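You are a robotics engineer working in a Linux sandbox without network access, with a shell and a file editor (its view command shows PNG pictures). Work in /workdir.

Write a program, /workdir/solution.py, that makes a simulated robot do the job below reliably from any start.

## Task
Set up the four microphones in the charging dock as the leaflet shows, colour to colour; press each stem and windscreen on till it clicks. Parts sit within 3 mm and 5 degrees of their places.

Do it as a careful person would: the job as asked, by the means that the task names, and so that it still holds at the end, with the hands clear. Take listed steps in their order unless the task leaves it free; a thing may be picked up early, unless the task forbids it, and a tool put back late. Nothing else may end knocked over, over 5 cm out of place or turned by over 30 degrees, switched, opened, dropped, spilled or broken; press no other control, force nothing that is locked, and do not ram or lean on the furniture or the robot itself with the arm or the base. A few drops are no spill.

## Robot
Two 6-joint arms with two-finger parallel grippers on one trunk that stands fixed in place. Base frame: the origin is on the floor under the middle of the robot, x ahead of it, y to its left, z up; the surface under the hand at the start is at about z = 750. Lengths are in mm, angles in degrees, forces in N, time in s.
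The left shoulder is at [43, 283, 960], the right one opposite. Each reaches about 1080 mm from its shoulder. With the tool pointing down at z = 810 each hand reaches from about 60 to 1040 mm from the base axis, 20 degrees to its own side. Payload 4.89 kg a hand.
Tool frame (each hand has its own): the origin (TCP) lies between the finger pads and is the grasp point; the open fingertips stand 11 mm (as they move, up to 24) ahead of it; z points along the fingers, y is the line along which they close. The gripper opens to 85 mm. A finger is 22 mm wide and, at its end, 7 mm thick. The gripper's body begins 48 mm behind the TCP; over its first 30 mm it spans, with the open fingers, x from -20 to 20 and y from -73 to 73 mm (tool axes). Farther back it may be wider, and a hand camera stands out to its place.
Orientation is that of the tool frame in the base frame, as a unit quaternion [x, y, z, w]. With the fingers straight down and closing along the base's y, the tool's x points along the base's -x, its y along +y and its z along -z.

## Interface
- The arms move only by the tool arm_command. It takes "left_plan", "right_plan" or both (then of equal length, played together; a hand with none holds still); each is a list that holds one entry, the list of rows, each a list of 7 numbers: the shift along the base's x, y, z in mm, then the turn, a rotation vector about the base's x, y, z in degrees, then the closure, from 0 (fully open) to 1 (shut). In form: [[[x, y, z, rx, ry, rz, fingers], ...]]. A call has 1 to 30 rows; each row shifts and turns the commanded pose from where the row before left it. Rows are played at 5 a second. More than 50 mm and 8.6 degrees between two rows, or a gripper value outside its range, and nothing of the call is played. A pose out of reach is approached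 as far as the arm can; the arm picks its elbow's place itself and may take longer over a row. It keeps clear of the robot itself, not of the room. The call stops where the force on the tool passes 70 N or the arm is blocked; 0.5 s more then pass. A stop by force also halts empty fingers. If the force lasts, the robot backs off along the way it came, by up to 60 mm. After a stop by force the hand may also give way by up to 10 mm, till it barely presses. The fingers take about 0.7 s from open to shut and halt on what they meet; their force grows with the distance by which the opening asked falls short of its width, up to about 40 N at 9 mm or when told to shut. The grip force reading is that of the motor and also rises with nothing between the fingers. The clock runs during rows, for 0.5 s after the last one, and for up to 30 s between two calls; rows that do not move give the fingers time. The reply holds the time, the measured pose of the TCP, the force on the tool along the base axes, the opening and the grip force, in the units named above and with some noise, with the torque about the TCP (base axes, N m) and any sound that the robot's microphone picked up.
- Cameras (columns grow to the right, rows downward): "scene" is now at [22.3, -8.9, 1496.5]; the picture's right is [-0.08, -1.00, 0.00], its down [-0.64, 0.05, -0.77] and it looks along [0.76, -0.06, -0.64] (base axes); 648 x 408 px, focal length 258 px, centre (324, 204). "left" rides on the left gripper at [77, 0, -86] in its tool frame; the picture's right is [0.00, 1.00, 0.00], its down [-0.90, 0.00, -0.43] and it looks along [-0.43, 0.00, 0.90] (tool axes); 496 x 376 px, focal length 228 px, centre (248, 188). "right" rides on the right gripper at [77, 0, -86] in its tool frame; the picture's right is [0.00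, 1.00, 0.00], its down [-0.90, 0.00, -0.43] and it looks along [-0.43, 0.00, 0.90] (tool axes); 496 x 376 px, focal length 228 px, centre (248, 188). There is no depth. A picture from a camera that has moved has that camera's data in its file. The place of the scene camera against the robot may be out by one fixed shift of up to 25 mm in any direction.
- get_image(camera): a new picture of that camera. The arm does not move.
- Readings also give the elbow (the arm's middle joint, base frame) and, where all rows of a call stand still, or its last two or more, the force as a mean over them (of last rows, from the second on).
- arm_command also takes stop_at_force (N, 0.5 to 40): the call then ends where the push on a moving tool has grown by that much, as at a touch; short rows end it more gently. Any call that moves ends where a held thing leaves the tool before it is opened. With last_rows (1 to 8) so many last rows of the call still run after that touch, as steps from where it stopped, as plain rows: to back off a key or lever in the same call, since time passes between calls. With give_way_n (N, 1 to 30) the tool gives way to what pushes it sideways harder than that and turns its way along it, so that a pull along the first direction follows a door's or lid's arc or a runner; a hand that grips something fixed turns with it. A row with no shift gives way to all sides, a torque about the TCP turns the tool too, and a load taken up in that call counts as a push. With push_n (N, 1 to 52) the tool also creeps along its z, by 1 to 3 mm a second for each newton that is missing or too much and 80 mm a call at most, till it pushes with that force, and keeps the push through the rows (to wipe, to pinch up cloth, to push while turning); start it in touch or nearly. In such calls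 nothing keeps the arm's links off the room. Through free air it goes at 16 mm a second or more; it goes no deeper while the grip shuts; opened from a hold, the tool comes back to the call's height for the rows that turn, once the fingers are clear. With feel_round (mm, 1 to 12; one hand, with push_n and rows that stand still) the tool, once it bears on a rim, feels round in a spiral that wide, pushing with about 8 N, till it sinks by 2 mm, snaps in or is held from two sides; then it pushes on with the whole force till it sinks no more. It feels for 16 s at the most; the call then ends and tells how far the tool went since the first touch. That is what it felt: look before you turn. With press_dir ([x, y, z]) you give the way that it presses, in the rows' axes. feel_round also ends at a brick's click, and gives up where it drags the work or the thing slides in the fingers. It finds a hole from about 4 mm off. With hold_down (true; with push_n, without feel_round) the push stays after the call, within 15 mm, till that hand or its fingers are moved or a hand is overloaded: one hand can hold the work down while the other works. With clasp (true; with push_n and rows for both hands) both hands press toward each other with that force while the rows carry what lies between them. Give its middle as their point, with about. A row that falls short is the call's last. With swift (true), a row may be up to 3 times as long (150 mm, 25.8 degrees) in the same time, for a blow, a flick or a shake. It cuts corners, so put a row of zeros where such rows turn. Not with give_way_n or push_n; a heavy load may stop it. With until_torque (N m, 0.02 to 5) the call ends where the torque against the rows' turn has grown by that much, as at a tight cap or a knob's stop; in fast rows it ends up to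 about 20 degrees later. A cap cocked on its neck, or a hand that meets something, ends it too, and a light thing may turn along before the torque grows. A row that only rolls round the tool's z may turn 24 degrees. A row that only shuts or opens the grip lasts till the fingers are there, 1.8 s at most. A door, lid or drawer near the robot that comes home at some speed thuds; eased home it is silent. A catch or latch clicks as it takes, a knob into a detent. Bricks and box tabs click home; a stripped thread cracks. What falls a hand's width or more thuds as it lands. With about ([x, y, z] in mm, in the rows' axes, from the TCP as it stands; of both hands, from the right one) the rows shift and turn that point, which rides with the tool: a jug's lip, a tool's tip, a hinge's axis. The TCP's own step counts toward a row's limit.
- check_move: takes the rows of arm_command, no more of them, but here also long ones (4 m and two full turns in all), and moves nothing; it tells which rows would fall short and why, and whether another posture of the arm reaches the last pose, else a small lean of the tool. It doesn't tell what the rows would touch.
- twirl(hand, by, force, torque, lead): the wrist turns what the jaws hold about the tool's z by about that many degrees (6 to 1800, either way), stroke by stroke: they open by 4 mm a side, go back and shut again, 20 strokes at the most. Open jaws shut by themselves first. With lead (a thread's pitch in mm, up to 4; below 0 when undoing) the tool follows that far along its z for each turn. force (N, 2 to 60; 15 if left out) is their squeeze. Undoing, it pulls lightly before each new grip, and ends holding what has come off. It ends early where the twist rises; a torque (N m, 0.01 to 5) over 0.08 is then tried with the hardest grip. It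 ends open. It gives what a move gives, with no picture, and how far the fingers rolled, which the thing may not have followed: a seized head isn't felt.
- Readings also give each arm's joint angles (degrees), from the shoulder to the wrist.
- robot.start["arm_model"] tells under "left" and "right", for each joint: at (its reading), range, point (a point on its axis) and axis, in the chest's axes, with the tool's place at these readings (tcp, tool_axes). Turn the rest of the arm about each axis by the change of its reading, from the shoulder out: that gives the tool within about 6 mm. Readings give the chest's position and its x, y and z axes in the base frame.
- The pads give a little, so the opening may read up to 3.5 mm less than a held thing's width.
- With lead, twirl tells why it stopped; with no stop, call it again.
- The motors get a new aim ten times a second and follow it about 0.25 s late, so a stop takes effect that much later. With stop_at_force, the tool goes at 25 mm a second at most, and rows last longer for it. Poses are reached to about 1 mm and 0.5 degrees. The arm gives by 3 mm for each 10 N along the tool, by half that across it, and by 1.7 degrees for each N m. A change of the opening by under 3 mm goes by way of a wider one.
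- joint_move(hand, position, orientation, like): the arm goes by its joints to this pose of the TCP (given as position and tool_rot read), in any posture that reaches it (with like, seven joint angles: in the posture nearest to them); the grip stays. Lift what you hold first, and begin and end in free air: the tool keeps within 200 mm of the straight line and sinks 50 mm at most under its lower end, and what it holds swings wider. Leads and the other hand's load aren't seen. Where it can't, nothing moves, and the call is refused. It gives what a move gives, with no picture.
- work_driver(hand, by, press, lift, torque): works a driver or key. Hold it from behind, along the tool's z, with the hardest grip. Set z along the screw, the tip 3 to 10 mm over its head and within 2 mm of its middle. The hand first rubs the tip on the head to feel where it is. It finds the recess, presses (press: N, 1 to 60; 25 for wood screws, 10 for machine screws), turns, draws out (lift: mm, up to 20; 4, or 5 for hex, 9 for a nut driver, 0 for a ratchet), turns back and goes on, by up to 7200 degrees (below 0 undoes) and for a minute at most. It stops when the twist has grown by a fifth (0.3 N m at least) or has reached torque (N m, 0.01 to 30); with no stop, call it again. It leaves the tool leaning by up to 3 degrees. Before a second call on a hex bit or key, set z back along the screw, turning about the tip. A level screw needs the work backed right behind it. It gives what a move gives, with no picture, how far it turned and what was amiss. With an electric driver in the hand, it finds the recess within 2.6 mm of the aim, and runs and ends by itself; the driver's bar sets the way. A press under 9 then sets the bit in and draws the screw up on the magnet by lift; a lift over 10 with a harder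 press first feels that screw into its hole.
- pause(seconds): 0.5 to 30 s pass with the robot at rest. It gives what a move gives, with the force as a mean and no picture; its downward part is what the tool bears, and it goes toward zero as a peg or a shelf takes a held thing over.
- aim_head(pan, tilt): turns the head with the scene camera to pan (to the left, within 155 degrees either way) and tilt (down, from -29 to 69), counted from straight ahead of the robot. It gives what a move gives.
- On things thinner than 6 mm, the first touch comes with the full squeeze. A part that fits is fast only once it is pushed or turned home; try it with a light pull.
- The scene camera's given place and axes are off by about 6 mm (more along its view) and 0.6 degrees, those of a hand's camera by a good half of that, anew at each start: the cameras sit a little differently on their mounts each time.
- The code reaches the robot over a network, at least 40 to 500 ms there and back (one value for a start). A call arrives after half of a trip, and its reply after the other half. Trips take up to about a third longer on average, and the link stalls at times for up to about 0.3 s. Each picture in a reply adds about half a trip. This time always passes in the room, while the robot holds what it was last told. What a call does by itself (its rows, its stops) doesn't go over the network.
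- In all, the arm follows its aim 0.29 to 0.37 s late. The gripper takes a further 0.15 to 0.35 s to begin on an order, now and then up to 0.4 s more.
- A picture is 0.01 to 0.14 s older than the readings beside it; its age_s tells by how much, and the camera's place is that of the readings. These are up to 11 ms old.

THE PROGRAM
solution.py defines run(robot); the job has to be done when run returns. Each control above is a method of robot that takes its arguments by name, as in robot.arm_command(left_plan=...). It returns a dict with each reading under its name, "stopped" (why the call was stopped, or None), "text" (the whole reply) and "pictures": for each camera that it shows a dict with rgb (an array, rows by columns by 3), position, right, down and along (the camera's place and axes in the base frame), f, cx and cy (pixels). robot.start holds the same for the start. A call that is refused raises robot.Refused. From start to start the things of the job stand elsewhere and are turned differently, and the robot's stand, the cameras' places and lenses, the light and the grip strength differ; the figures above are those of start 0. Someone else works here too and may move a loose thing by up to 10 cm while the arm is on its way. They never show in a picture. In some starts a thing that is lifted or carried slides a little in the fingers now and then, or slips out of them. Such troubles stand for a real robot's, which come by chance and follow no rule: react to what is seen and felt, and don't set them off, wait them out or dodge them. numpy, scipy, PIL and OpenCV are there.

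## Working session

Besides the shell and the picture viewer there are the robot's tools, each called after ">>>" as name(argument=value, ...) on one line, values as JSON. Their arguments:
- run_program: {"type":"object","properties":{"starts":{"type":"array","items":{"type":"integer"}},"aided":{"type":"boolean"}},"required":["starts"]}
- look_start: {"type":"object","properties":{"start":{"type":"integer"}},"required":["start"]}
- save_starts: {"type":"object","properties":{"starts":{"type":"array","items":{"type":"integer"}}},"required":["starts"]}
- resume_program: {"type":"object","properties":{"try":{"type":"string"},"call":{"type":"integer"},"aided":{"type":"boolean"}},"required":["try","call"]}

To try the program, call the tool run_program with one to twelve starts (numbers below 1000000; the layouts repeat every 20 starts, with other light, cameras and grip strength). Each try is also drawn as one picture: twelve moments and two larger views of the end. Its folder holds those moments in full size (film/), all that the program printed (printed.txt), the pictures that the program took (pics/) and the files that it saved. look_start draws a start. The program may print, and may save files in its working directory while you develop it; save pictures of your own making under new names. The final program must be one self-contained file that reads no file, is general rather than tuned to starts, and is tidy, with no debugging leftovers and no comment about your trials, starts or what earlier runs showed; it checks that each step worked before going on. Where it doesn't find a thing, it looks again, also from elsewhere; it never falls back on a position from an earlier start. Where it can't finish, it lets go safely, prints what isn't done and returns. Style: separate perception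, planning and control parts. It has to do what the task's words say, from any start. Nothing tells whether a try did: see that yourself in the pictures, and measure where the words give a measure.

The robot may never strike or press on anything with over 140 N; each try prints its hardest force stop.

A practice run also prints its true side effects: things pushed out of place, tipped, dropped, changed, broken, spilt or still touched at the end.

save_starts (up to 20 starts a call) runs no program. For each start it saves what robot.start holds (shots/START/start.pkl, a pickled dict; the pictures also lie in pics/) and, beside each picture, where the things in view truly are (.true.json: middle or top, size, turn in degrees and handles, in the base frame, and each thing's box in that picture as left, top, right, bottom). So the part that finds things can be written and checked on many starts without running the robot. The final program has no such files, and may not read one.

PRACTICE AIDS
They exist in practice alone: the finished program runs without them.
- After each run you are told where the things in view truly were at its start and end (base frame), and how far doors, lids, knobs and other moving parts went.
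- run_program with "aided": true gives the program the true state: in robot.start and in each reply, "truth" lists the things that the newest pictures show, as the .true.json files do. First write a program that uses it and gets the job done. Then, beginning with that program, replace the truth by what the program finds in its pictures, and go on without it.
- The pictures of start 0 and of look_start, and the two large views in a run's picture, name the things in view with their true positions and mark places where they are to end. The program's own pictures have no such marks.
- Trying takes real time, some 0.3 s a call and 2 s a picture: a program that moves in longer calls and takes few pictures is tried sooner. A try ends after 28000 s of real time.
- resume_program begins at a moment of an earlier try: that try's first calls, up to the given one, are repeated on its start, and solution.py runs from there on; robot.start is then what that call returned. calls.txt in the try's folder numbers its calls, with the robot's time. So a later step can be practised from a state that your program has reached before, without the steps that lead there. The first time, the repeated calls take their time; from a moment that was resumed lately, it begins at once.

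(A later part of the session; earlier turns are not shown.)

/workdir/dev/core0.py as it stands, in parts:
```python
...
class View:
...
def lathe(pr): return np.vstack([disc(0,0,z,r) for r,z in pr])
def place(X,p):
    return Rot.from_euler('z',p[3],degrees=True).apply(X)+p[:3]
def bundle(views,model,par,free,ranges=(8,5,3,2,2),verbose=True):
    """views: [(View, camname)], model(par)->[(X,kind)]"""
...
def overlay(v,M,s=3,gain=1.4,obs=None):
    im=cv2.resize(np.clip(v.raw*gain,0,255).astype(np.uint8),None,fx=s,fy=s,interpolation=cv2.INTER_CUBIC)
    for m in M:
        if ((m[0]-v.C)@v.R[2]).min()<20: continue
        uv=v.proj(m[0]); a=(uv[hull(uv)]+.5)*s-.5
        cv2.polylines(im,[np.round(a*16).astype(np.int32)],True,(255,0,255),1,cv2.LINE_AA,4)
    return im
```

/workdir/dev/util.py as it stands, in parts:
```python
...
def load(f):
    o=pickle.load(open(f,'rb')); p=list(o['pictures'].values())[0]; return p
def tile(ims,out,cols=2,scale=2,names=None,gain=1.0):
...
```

View /workdir/pics/a.png

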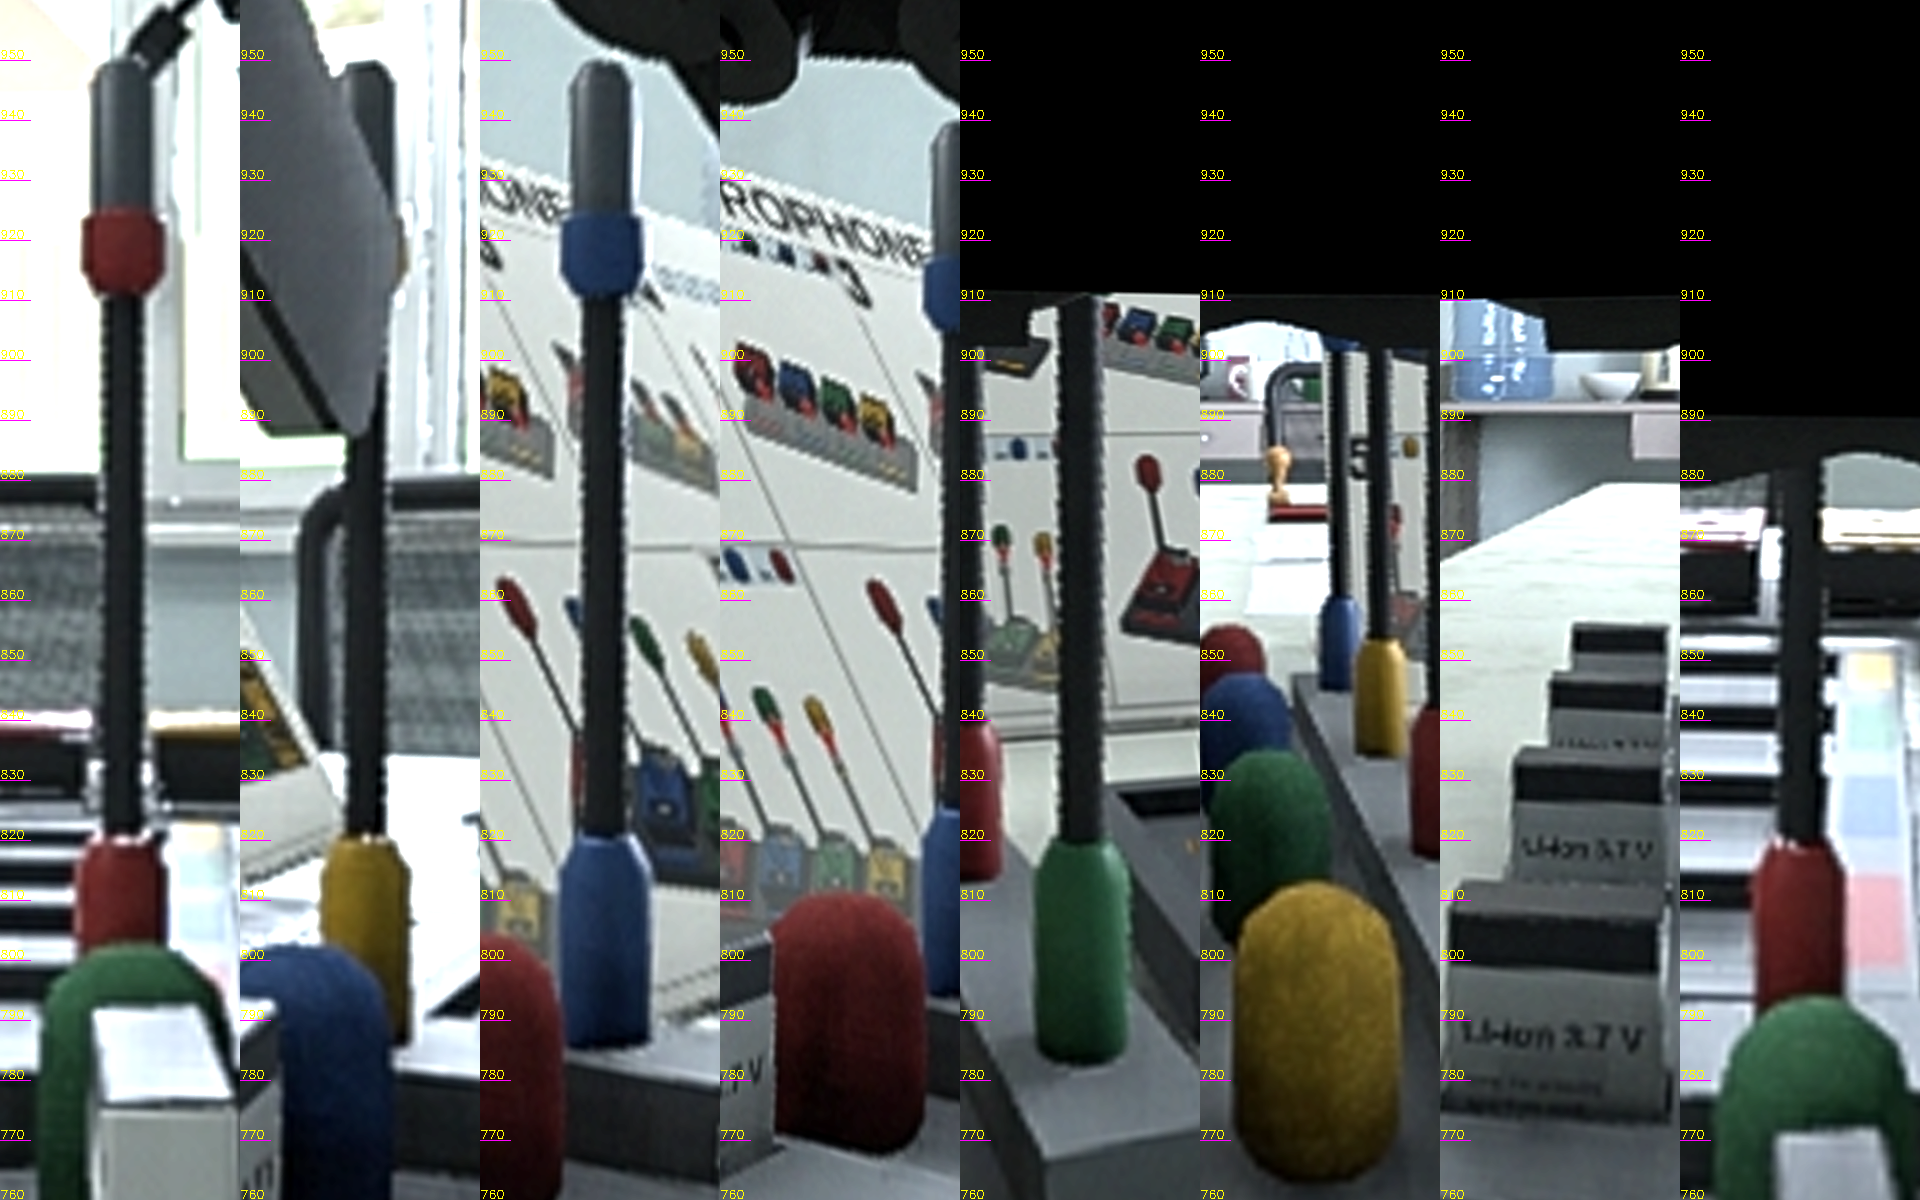

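```bash
cd /workdir; cat > dev/m_small2.py <<'EOF'
import sys,json; sys.path.insert(0,'dev')
from util import *; from core0 import *
def dock(p):
    M=[]
    for i,c in enumerate(['red','blue','green','yellow']):
        y=(1.5-i)*73
        M.append((box([-64,-49],[y-25,y+25],[0]),c))
    return [(place(m[0],np.array([p['x'],p['y'],772.6,p['yaw']])),)+m[1:] for m in M]
def model(p):
    M=dock(p)
    for i,c in enumerate(['green','red','yellow','blue']):
        o=np.array([p[f'sx{i}'],p[f'sy{i}'],772])
        M.append((o+lathe([(p['s_r'],p['s_z0']),(p['s_r'],p['s_z1']),(p['s_r2'],p['s_z2'])]),c))
        M.append((o+lathe([(p['c_r0'],p['c_z0']),(p['c_r'],p['c_z1']),(p['c_r'],p['c_z2'])]),c,lambda P,v:P[:,2]<922.5))
        M.append((o+lathe([(p['n_r'],50),(p['n_r'],135)]),'any',lambda P,v:(P[:,2]>830)&(P[:,2]<885)))
        M.append((o+lathe([(p['h_r'],152),(p['h_r'],p['h_z1']),(p['h_r2'],177)]),'any',lambda P,v:P[:,2]>928))
    for i,c in enumerate(['yellow','green','blue','red']):
        o=np.array([p[f'wx{i}'],p[f'wy{i}'],770])
        M.append((o+lathe([(p['w0'],0),(p['w1'],3),(p['w2'],7),(p['w3'],26),(p['w4'],32),(p['w5'],37),(p['w6'],p['wz'])]),c))
    return M
for s in (0,5):
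    run=f'runs/004_start{s}'
    par=pickle.load(open(run+'/cal.pk','rb')); d=par['z']+par['lz']-772.6; par['l2']+=d*.9; par['l1']-=d*.43
    V=[(View(load(f'{run}/{n}.pkl')),'l') for n in ['l_over','l_dock0','l_tray0','l_tray1','l_tray2','l_tray3','l_tray4']]
    if s==0: V+=[(View(load(f'runs/003_start0/{n}.pkl')),'l') for n in ['tray1','tray2','tray3']]
    T=json.load(open(f'shots/{s}/pics/000_scene.true.json'))['things']
    for k,n in (('s','stem'),('w','foam')):
        L=sorted(t['centre'] for t in T if n in t['name']); print(L)
        for i,c in enumerate(L): par[f'{k}x{i}']=c[0]; par[f'{k}y{i}']=c[1]
    dims=dict(s_r=7.6,s_z0=15,s_z1=42,s_r2=5,s_z2=48,c_r0=5,c_z0=139,c_r=7,c_z1=143,c_z2=151,n_r=3.7,h_r=5.2,h_z1=174,h_r2=3,w0=10,w1=13,w2=14,w3=14,w4=12.5,w5=9,w6=4,wz=40)
    par.update(dims)
    free=['x','y','yaw']+[f'l{i}' for i in range(6)]+[f'{a}{b}{i}' for a in 'sw' for b in 'xy' for i in range(4)]
    par,_=bundle(V,model,par,free,(4,3))
    par,_=bundle(V,model,par,free+list(dims),(3,2,2))
    pickle.dump(par,open(run+'/cal3.pk','wb'))
    tile([overlay(V[i][0],model(par),2) for i in (2,3,5,6)],f'pics/o{s}.png',2,1)
EOF
python3 dev/m_small2.py
```

```text
[[684.0, 102.0, 860.0], [761.0, 109.0, 860.0], [839.0, 117.0, 860.0], [916.0, 125.0, 860.0]]
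[[680.0, 142.0, 790.0], [757.0, 150.0, 790.0], [835.0, 158.0, 790.0], [912.0, 165.0, 790.0]]
n 7256 med 0.253
{'x': 805.77, 'y': -84.84, 'yaw': 0.0, 'l0': -0.57, 'l1': -2.08, 'l2': 2.63, 'l3': 0.0, 'l4': -0.14, 'l5': -0.1, 'sx0': 683.13, 'sx1': 760.93, 'sx2': 838.56, 'sx3': 916.23, 'sy0': 101.81, 'sy1': 109.29, 'sy2': 116.92, 'sy3': 124.49, 'wx0': 679.4, 'wx1': 757.1, 'wx2': 834.92, 'wx3': 912.49, 'wy0': 142.3, 'wy1': 149.82, 'wy2': 157.66, 'wy3': 165.18}
n 7250 med 0.193
{'x': 805.9, 'y': -84.85, 'yaw': 0.04, 'l0': -0.68, 'l1': -1.85, 'l2': 2.43, 'l3': -0.01, 'l4': -0.16, 'l5': -0.1, 'sx0': 683.15, 'sx1': 760.9, 'sx2': 838.62, 'sx3': 916.36, 'sy0': 101.77, 'sy1': 109.32, 'sy2': 116.95, 'sy3': 124.56, 'wx0': 679.46, 'wx1': 756.98, 'wx2': 834.53, 'wx3': 912.08, 'wy0': 142.37, 'wy1': 150.02, 'wy2': 157.65, 'wy3': 165.34, 's_r': 7.68, 's_z0': 14.91, 's_z1': 42.93, 's_r2': 5.12, 's_z2': 47.69, 'c_r0': 5.94, 'c_z0': 139.86, 'c_r': 7.38, 'c_z1': 143.21, 'c_z2': 151.25, 'n_r': 3.69, 'h_r': 5.6, 'h_z1': 172.97, 'h_r2': 3.59, 'w0': 9.88, 'w1': 13.01, 'w2': 13.66, 'w3': 13.88, 'w4': 13.14, 'w5': 10.41, 'w6': 6.37, 'wz': 40.32}
[[705.0, 110.0, 860.0], [783.0, 109.0, 860.0], [861.0, 108.0, 860.0], [939.0, 107.0, 860.0]]
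[[706.0, 151.0, 790.0], [784.0, 150.0, 790.0], [862.0, 149.0, 790.0], [940.0, 148.0, 790.0]]
n 4982 med 0.206
{'x': 805.91, 'y': -84.81, 'yaw': -0.04, 'l0': 1.15, 'l1': -0.42, 'l2': 3.71, 'l3': 0.16, 'l4': 0.22, 'l5': -0.18, 'sx0': 705.13, 'sx1': 783.04, 'sx2': 860.83, 'sx3': 938.69, 'sy0': 110.17, 'sy1': 109.15, 'sy2': 107.97, 'sy3': 106.84, 'wx0': 705.81, 'wx1': 783.72, 'wx2': 862.0, 'wx3': 939.56, 'wy0': 151.08, 'wy1': 149.91, 'wy2': 148.88, 'wy3': 147.55}
n 5002 med 0.153
{'x': 806.09, 'y': -84.85, 'yaw': 0.0, 'l0': 0.76, 'l1': -0.3, 'l2': 3.07, 'l3': 0.19, 'l4': 0.15, 'l5': -0.17, 'sx0': 704.97, 'sx1': 782.96, 'sx2': 860.96, 'sx3': 938.93, 'sy0': 110.27, 'sy1': 109.19, 'sy2': 108.11, 'sy3': 107.01, 'wx0': 705.73, 'wx1': 783.49, 'wx2': 861.48, 'wx3': 939.24, 'wy0': 151.11, 'wy1': 150.05, 'wy2': 148.94, 'wy3': 147.93, 's_r': 7.71, 's_z0': 14.94, 's_z1': 42.86, 's_r2': 5.79, 's_z2': 47.58, 'c_r0': 5.5, 'c_z0': 139.69, 'c_r': 7.43, 'c_z1': 144.02, 'c_z2': 151.74, 'n_r': 3.75, 'h_r': 5.62, 'h_z1': 173.29, 'h_r2': 3.96, 'w0': 10.11, 'w1': 13.05, 'w2': 13.79, 'w3': 13.97, 'w4': 13.2, 'w5': 10.76, 'w6': 4.94, 'wz': 41.44}
```

```bash
cd /workdir; python3 -c "
import sys; sys.path.insert(0,'dev')
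from util import *
P=[pickle.load(open(f'shots/{i}/start.pkl','rb'))['pictures']['scene'] for i in (0,17,10)]
Q=[load('runs/004_start0/l_tray4.pkl'),load('runs/004_start0/r_base0.pkl'),load('runs/004_start0/r_dock4.pkl')]
for p in P+Q: print(p['position'],p['along'])
tile([p['rgb'] for p in (P[0],Q[0],P[1],Q[1],P[2],Q[2])],'pics/a.png',2,1.5,None,1.5)
"
```

```text
[  22.3   -8.9 1496.5] [ 0.7638 -0.0629 -0.6423]
[  17.7   20.  1491.1] [ 0.72    0.1385 -0.68  ]
[  17.1  -24.1 1491.5] [ 0.7163 -0.1671 -0.6775]
[747.6 369.3 862.9] [-0.0076 -0.997  -0.0766]
[ 906.3 -309.9  996.3] [-0.7492 -0.1317 -0.6491]
[ 853.9  -67.4 1085.3] [-0.4089 -0.1408 -0.9016]
```

View /workdir/pics/a.png

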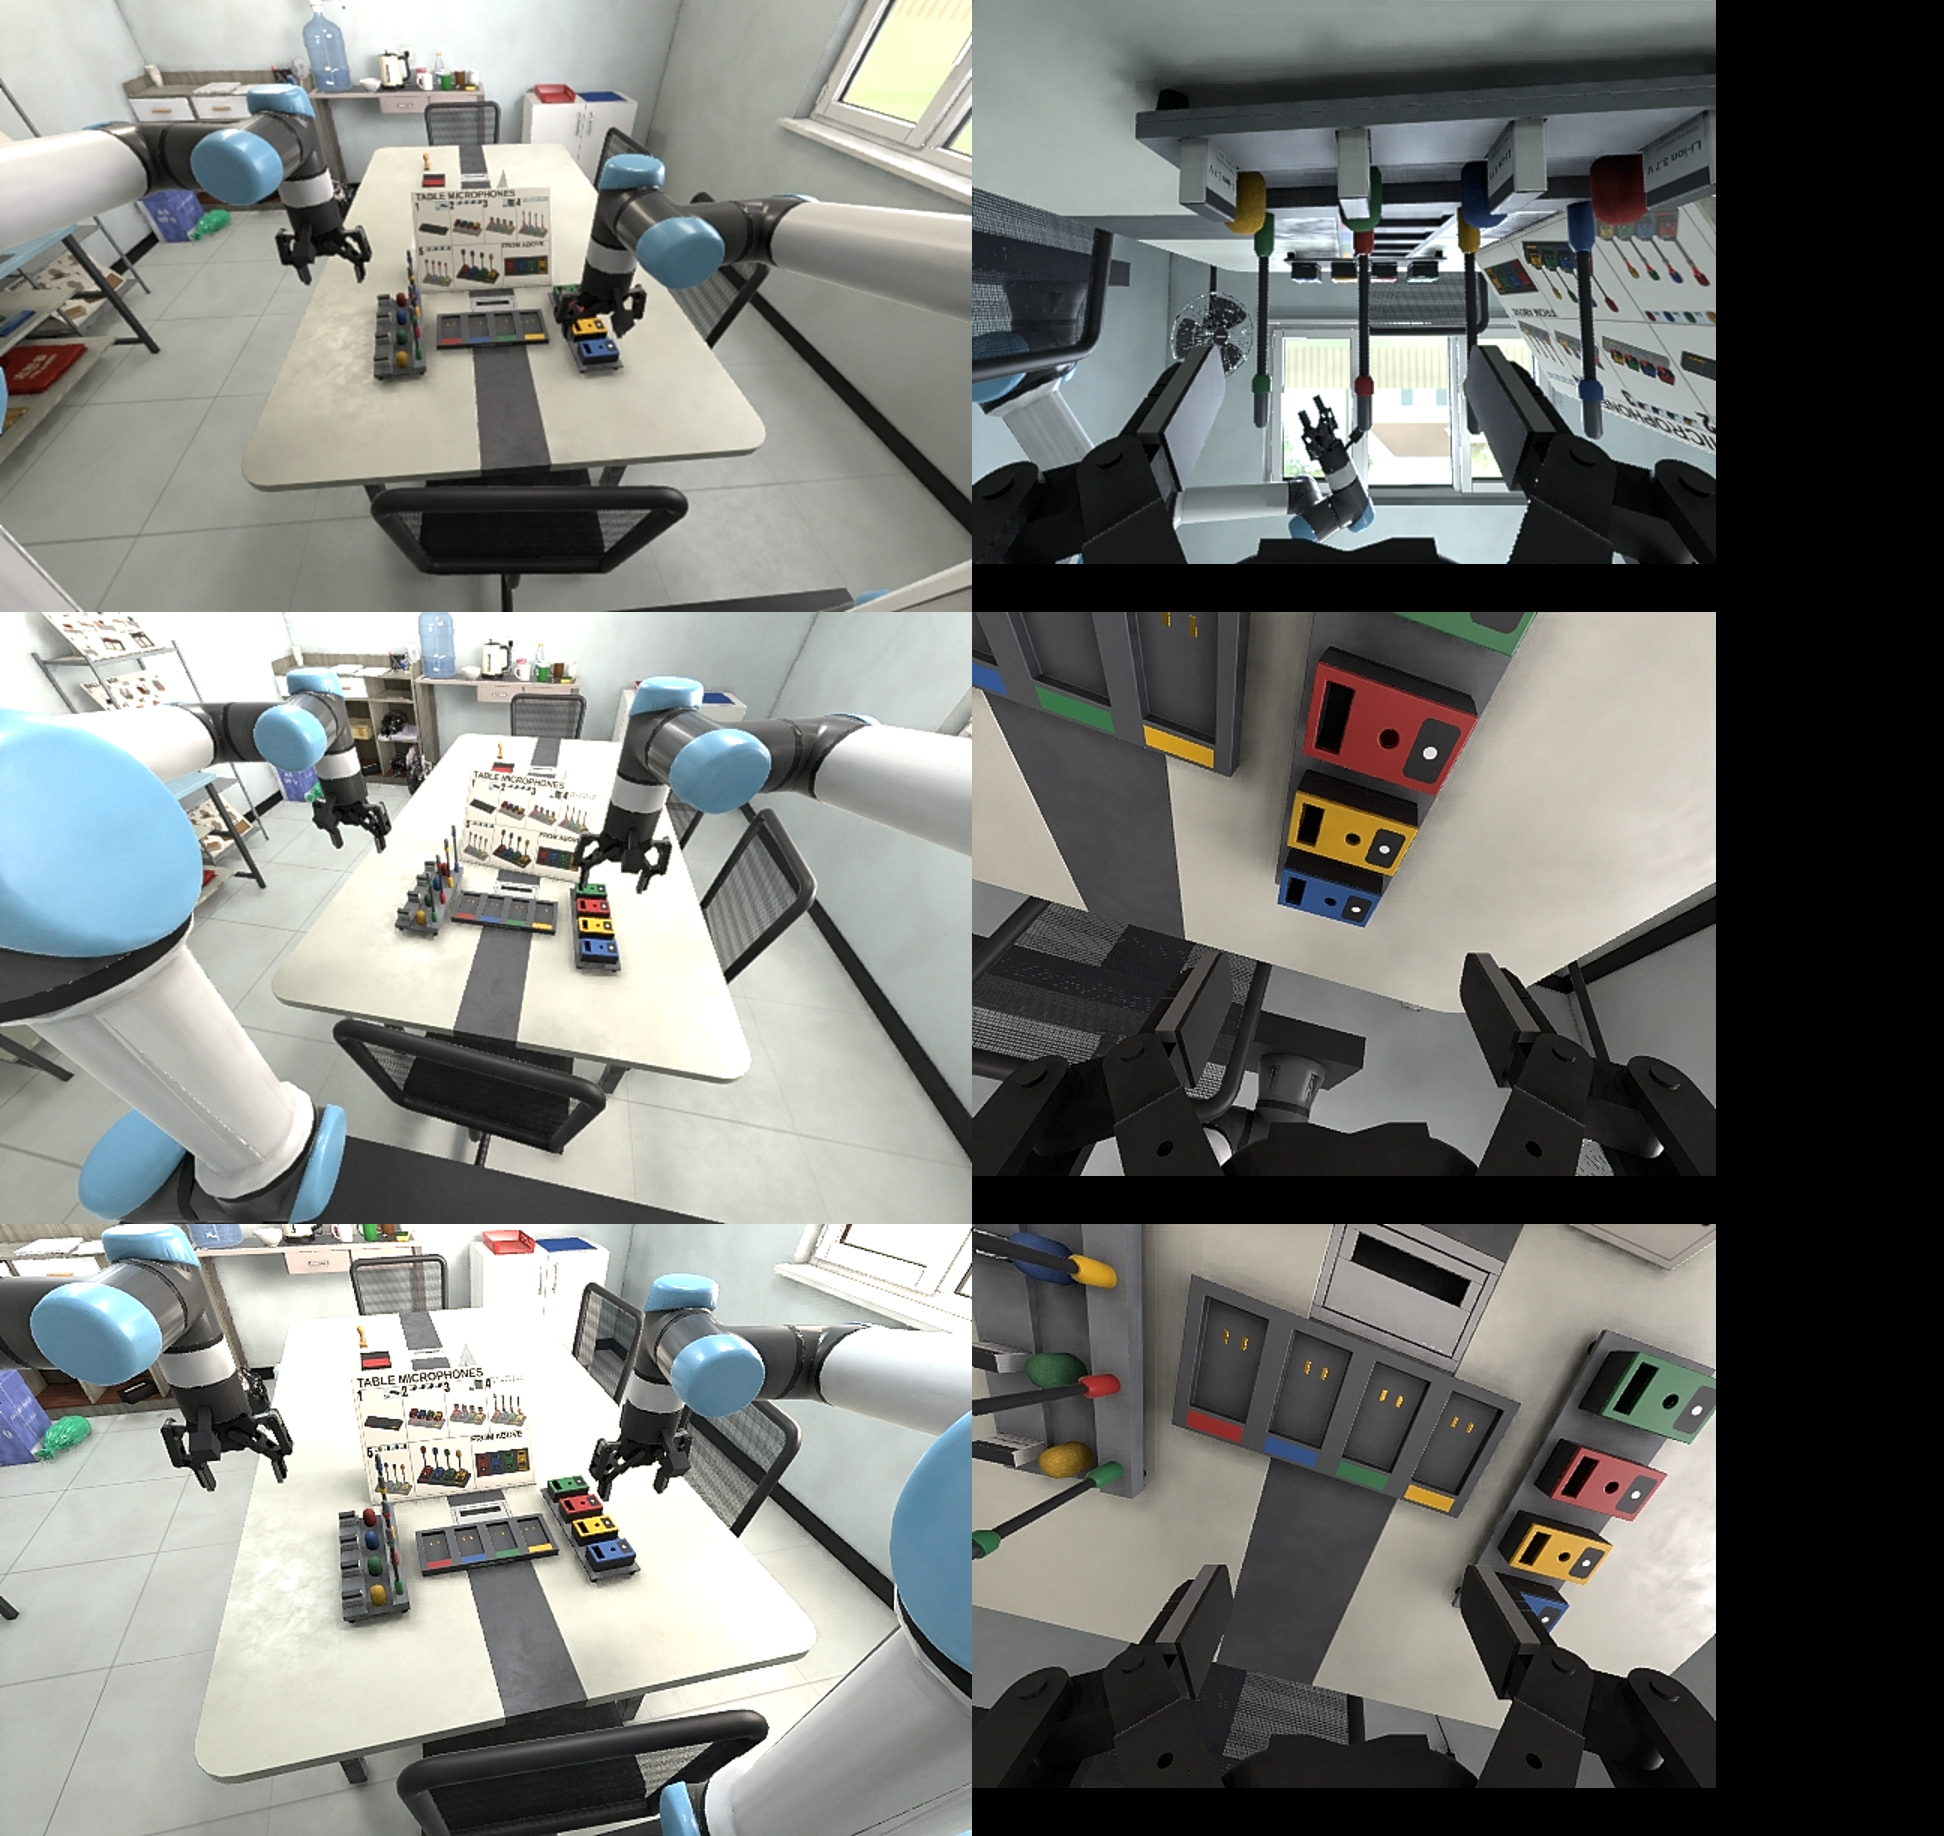

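```bash
cd /workdir; cat > dev/tri.py <<'EOF'
import sys; sys.path.insert(0,'dev')
from util import *
def ray(p,u,v):
    d=p['along']+p['right']*(u-p['cx'])/p['f']+p['down']*(v-p['cy'])/p['f']; return p['position'],d/np.linalg.norm(d)
def tri(*R):
    A=sum(np.eye(3)-np.outer(d,d) for c,d in R); b=sum((np.eye(3)-np.outer(d,d))@c for c,d in R); X=np.linalg.solve(A,b)
    return X.round(0),[np.linalg.norm(np.cross(X-c,d)).round(1) for c,d in R]
def onz(r,z): return (r[0]+r[1]*(z-r[0][2])/r[1][2]).round(0)
S=lambda i:pickle.load(open(f'shots/{i}/start.pkl','rb'))['pictures']['scene']
s=S(0); a=load('runs/004_start0/l_tray4.pkl'); b=load('runs/004_start0/r_base0.pkl')
print('chair right corner',tri(ray(s,452,331),ray(a,78,229),ray(b,166,333)))
for z in (900,950): print(z,onz(ray(s,252,333),z),onz(ray(s,457,331),z), [onz(ray(S(17),*q),z) for q in ((228,277),(398,322))], [onz(ray(S(10),*q),z) for q in ((272,362),(505,332))])
print('table corners',[onz(ray(s,*q),750) for q in ((162,327),(515,300))])
l1=load('runs/003_start0/leaf2.pkl');l2=load('runs/003_start0/leaf3.pkl');l3=load('runs/003_start0/leaf5.pkl');l4=load('runs/003_start0/leaf4.pkl'); l0=load('runs/003_start0/leaf1.pkl')
print('leaf bottom right',tri(ray(l1,39,81),ray(l2,162,79),ray(l3,30,130),ray(l0,137,118)))
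print('leaf bottom left',tri(ray(l1,348,77),ray(l2,474,75),ray(l3,368,125),ray(l0,354,116)))
print('leaf top right',tri(ray(l1,81,272),ray(l2,180,270),ray(l4,177,322),ray(s,367,124.5)))
print('leaf top left',tri(ray(l2,429,270),ray(l3,344,324),ray(s,274,128)))
print('side chair',onz(ray(S(17),510,133),930),onz(ray(S(17),543,187),930),onz(ray(S(10),530,135),930))
EOF
python3 dev/tri.py
python3 -c "
import sys; sys.path.insert(0,'dev')
from util import *
a=load('runs/004_start0/l_tray4.pkl')['rgb']; s=pickle.load(open('shots/10/start.pkl','rb'))['pictures']['scene']['rgb']; s2=pickle.load(open('shots/7/start.pkl','rb'))['pictures']['scene']['rgb']
tile([a[255:370,190:290],s[70:185,100:200],s2[60:175,350:450]],'pics/a.png',3,6,None,2)"
```

```text
chair right corner (array([ 247., -302.,  932.]), [np.float64(2.0), np.float64(1.1), np.float64(1.1)])
900 [293. 132. 900.] [ 260. -331.  900.] [array([310., 340., 900.]), array([ 277., -107.,  900.])] [array([257.,  15., 900.]), array([ 211., -426.,  900.])]
950 [271. 120. 950.] [ 240. -304.  950.] [array([286., 313., 950.]), array([255., -96., 950.])] [array([237.,  12., 950.]), array([ 194., -392.,  950.])]
table corners [array([400., 427., 750.]), array([ 396., -638.,  750.])]
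leaf bottom right (array([ 999., -295.,  755.]), [np.float64(0.3), np.float64(1.1), np.float64(1.0), np.float64(0.9)])
leaf bottom left (array([992., 123., 754.]), [np.float64(0.4), np.float64(0.0), np.float64(1.1), np.float64(1.4)])
leaf top right (array([1150., -298., 1014.]), [np.float64(0.6), np.float64(1.2), np.float64(2.0), np.float64(3.5)])
leaf top left (array([1143.,  126., 1014.]), [np.float64(0.2), np.float64(1.9), np.float64(1.9)])
side chair [1291. -670.  930.] [ 853. -636.  930.] [ 791. -931.  930.]
```

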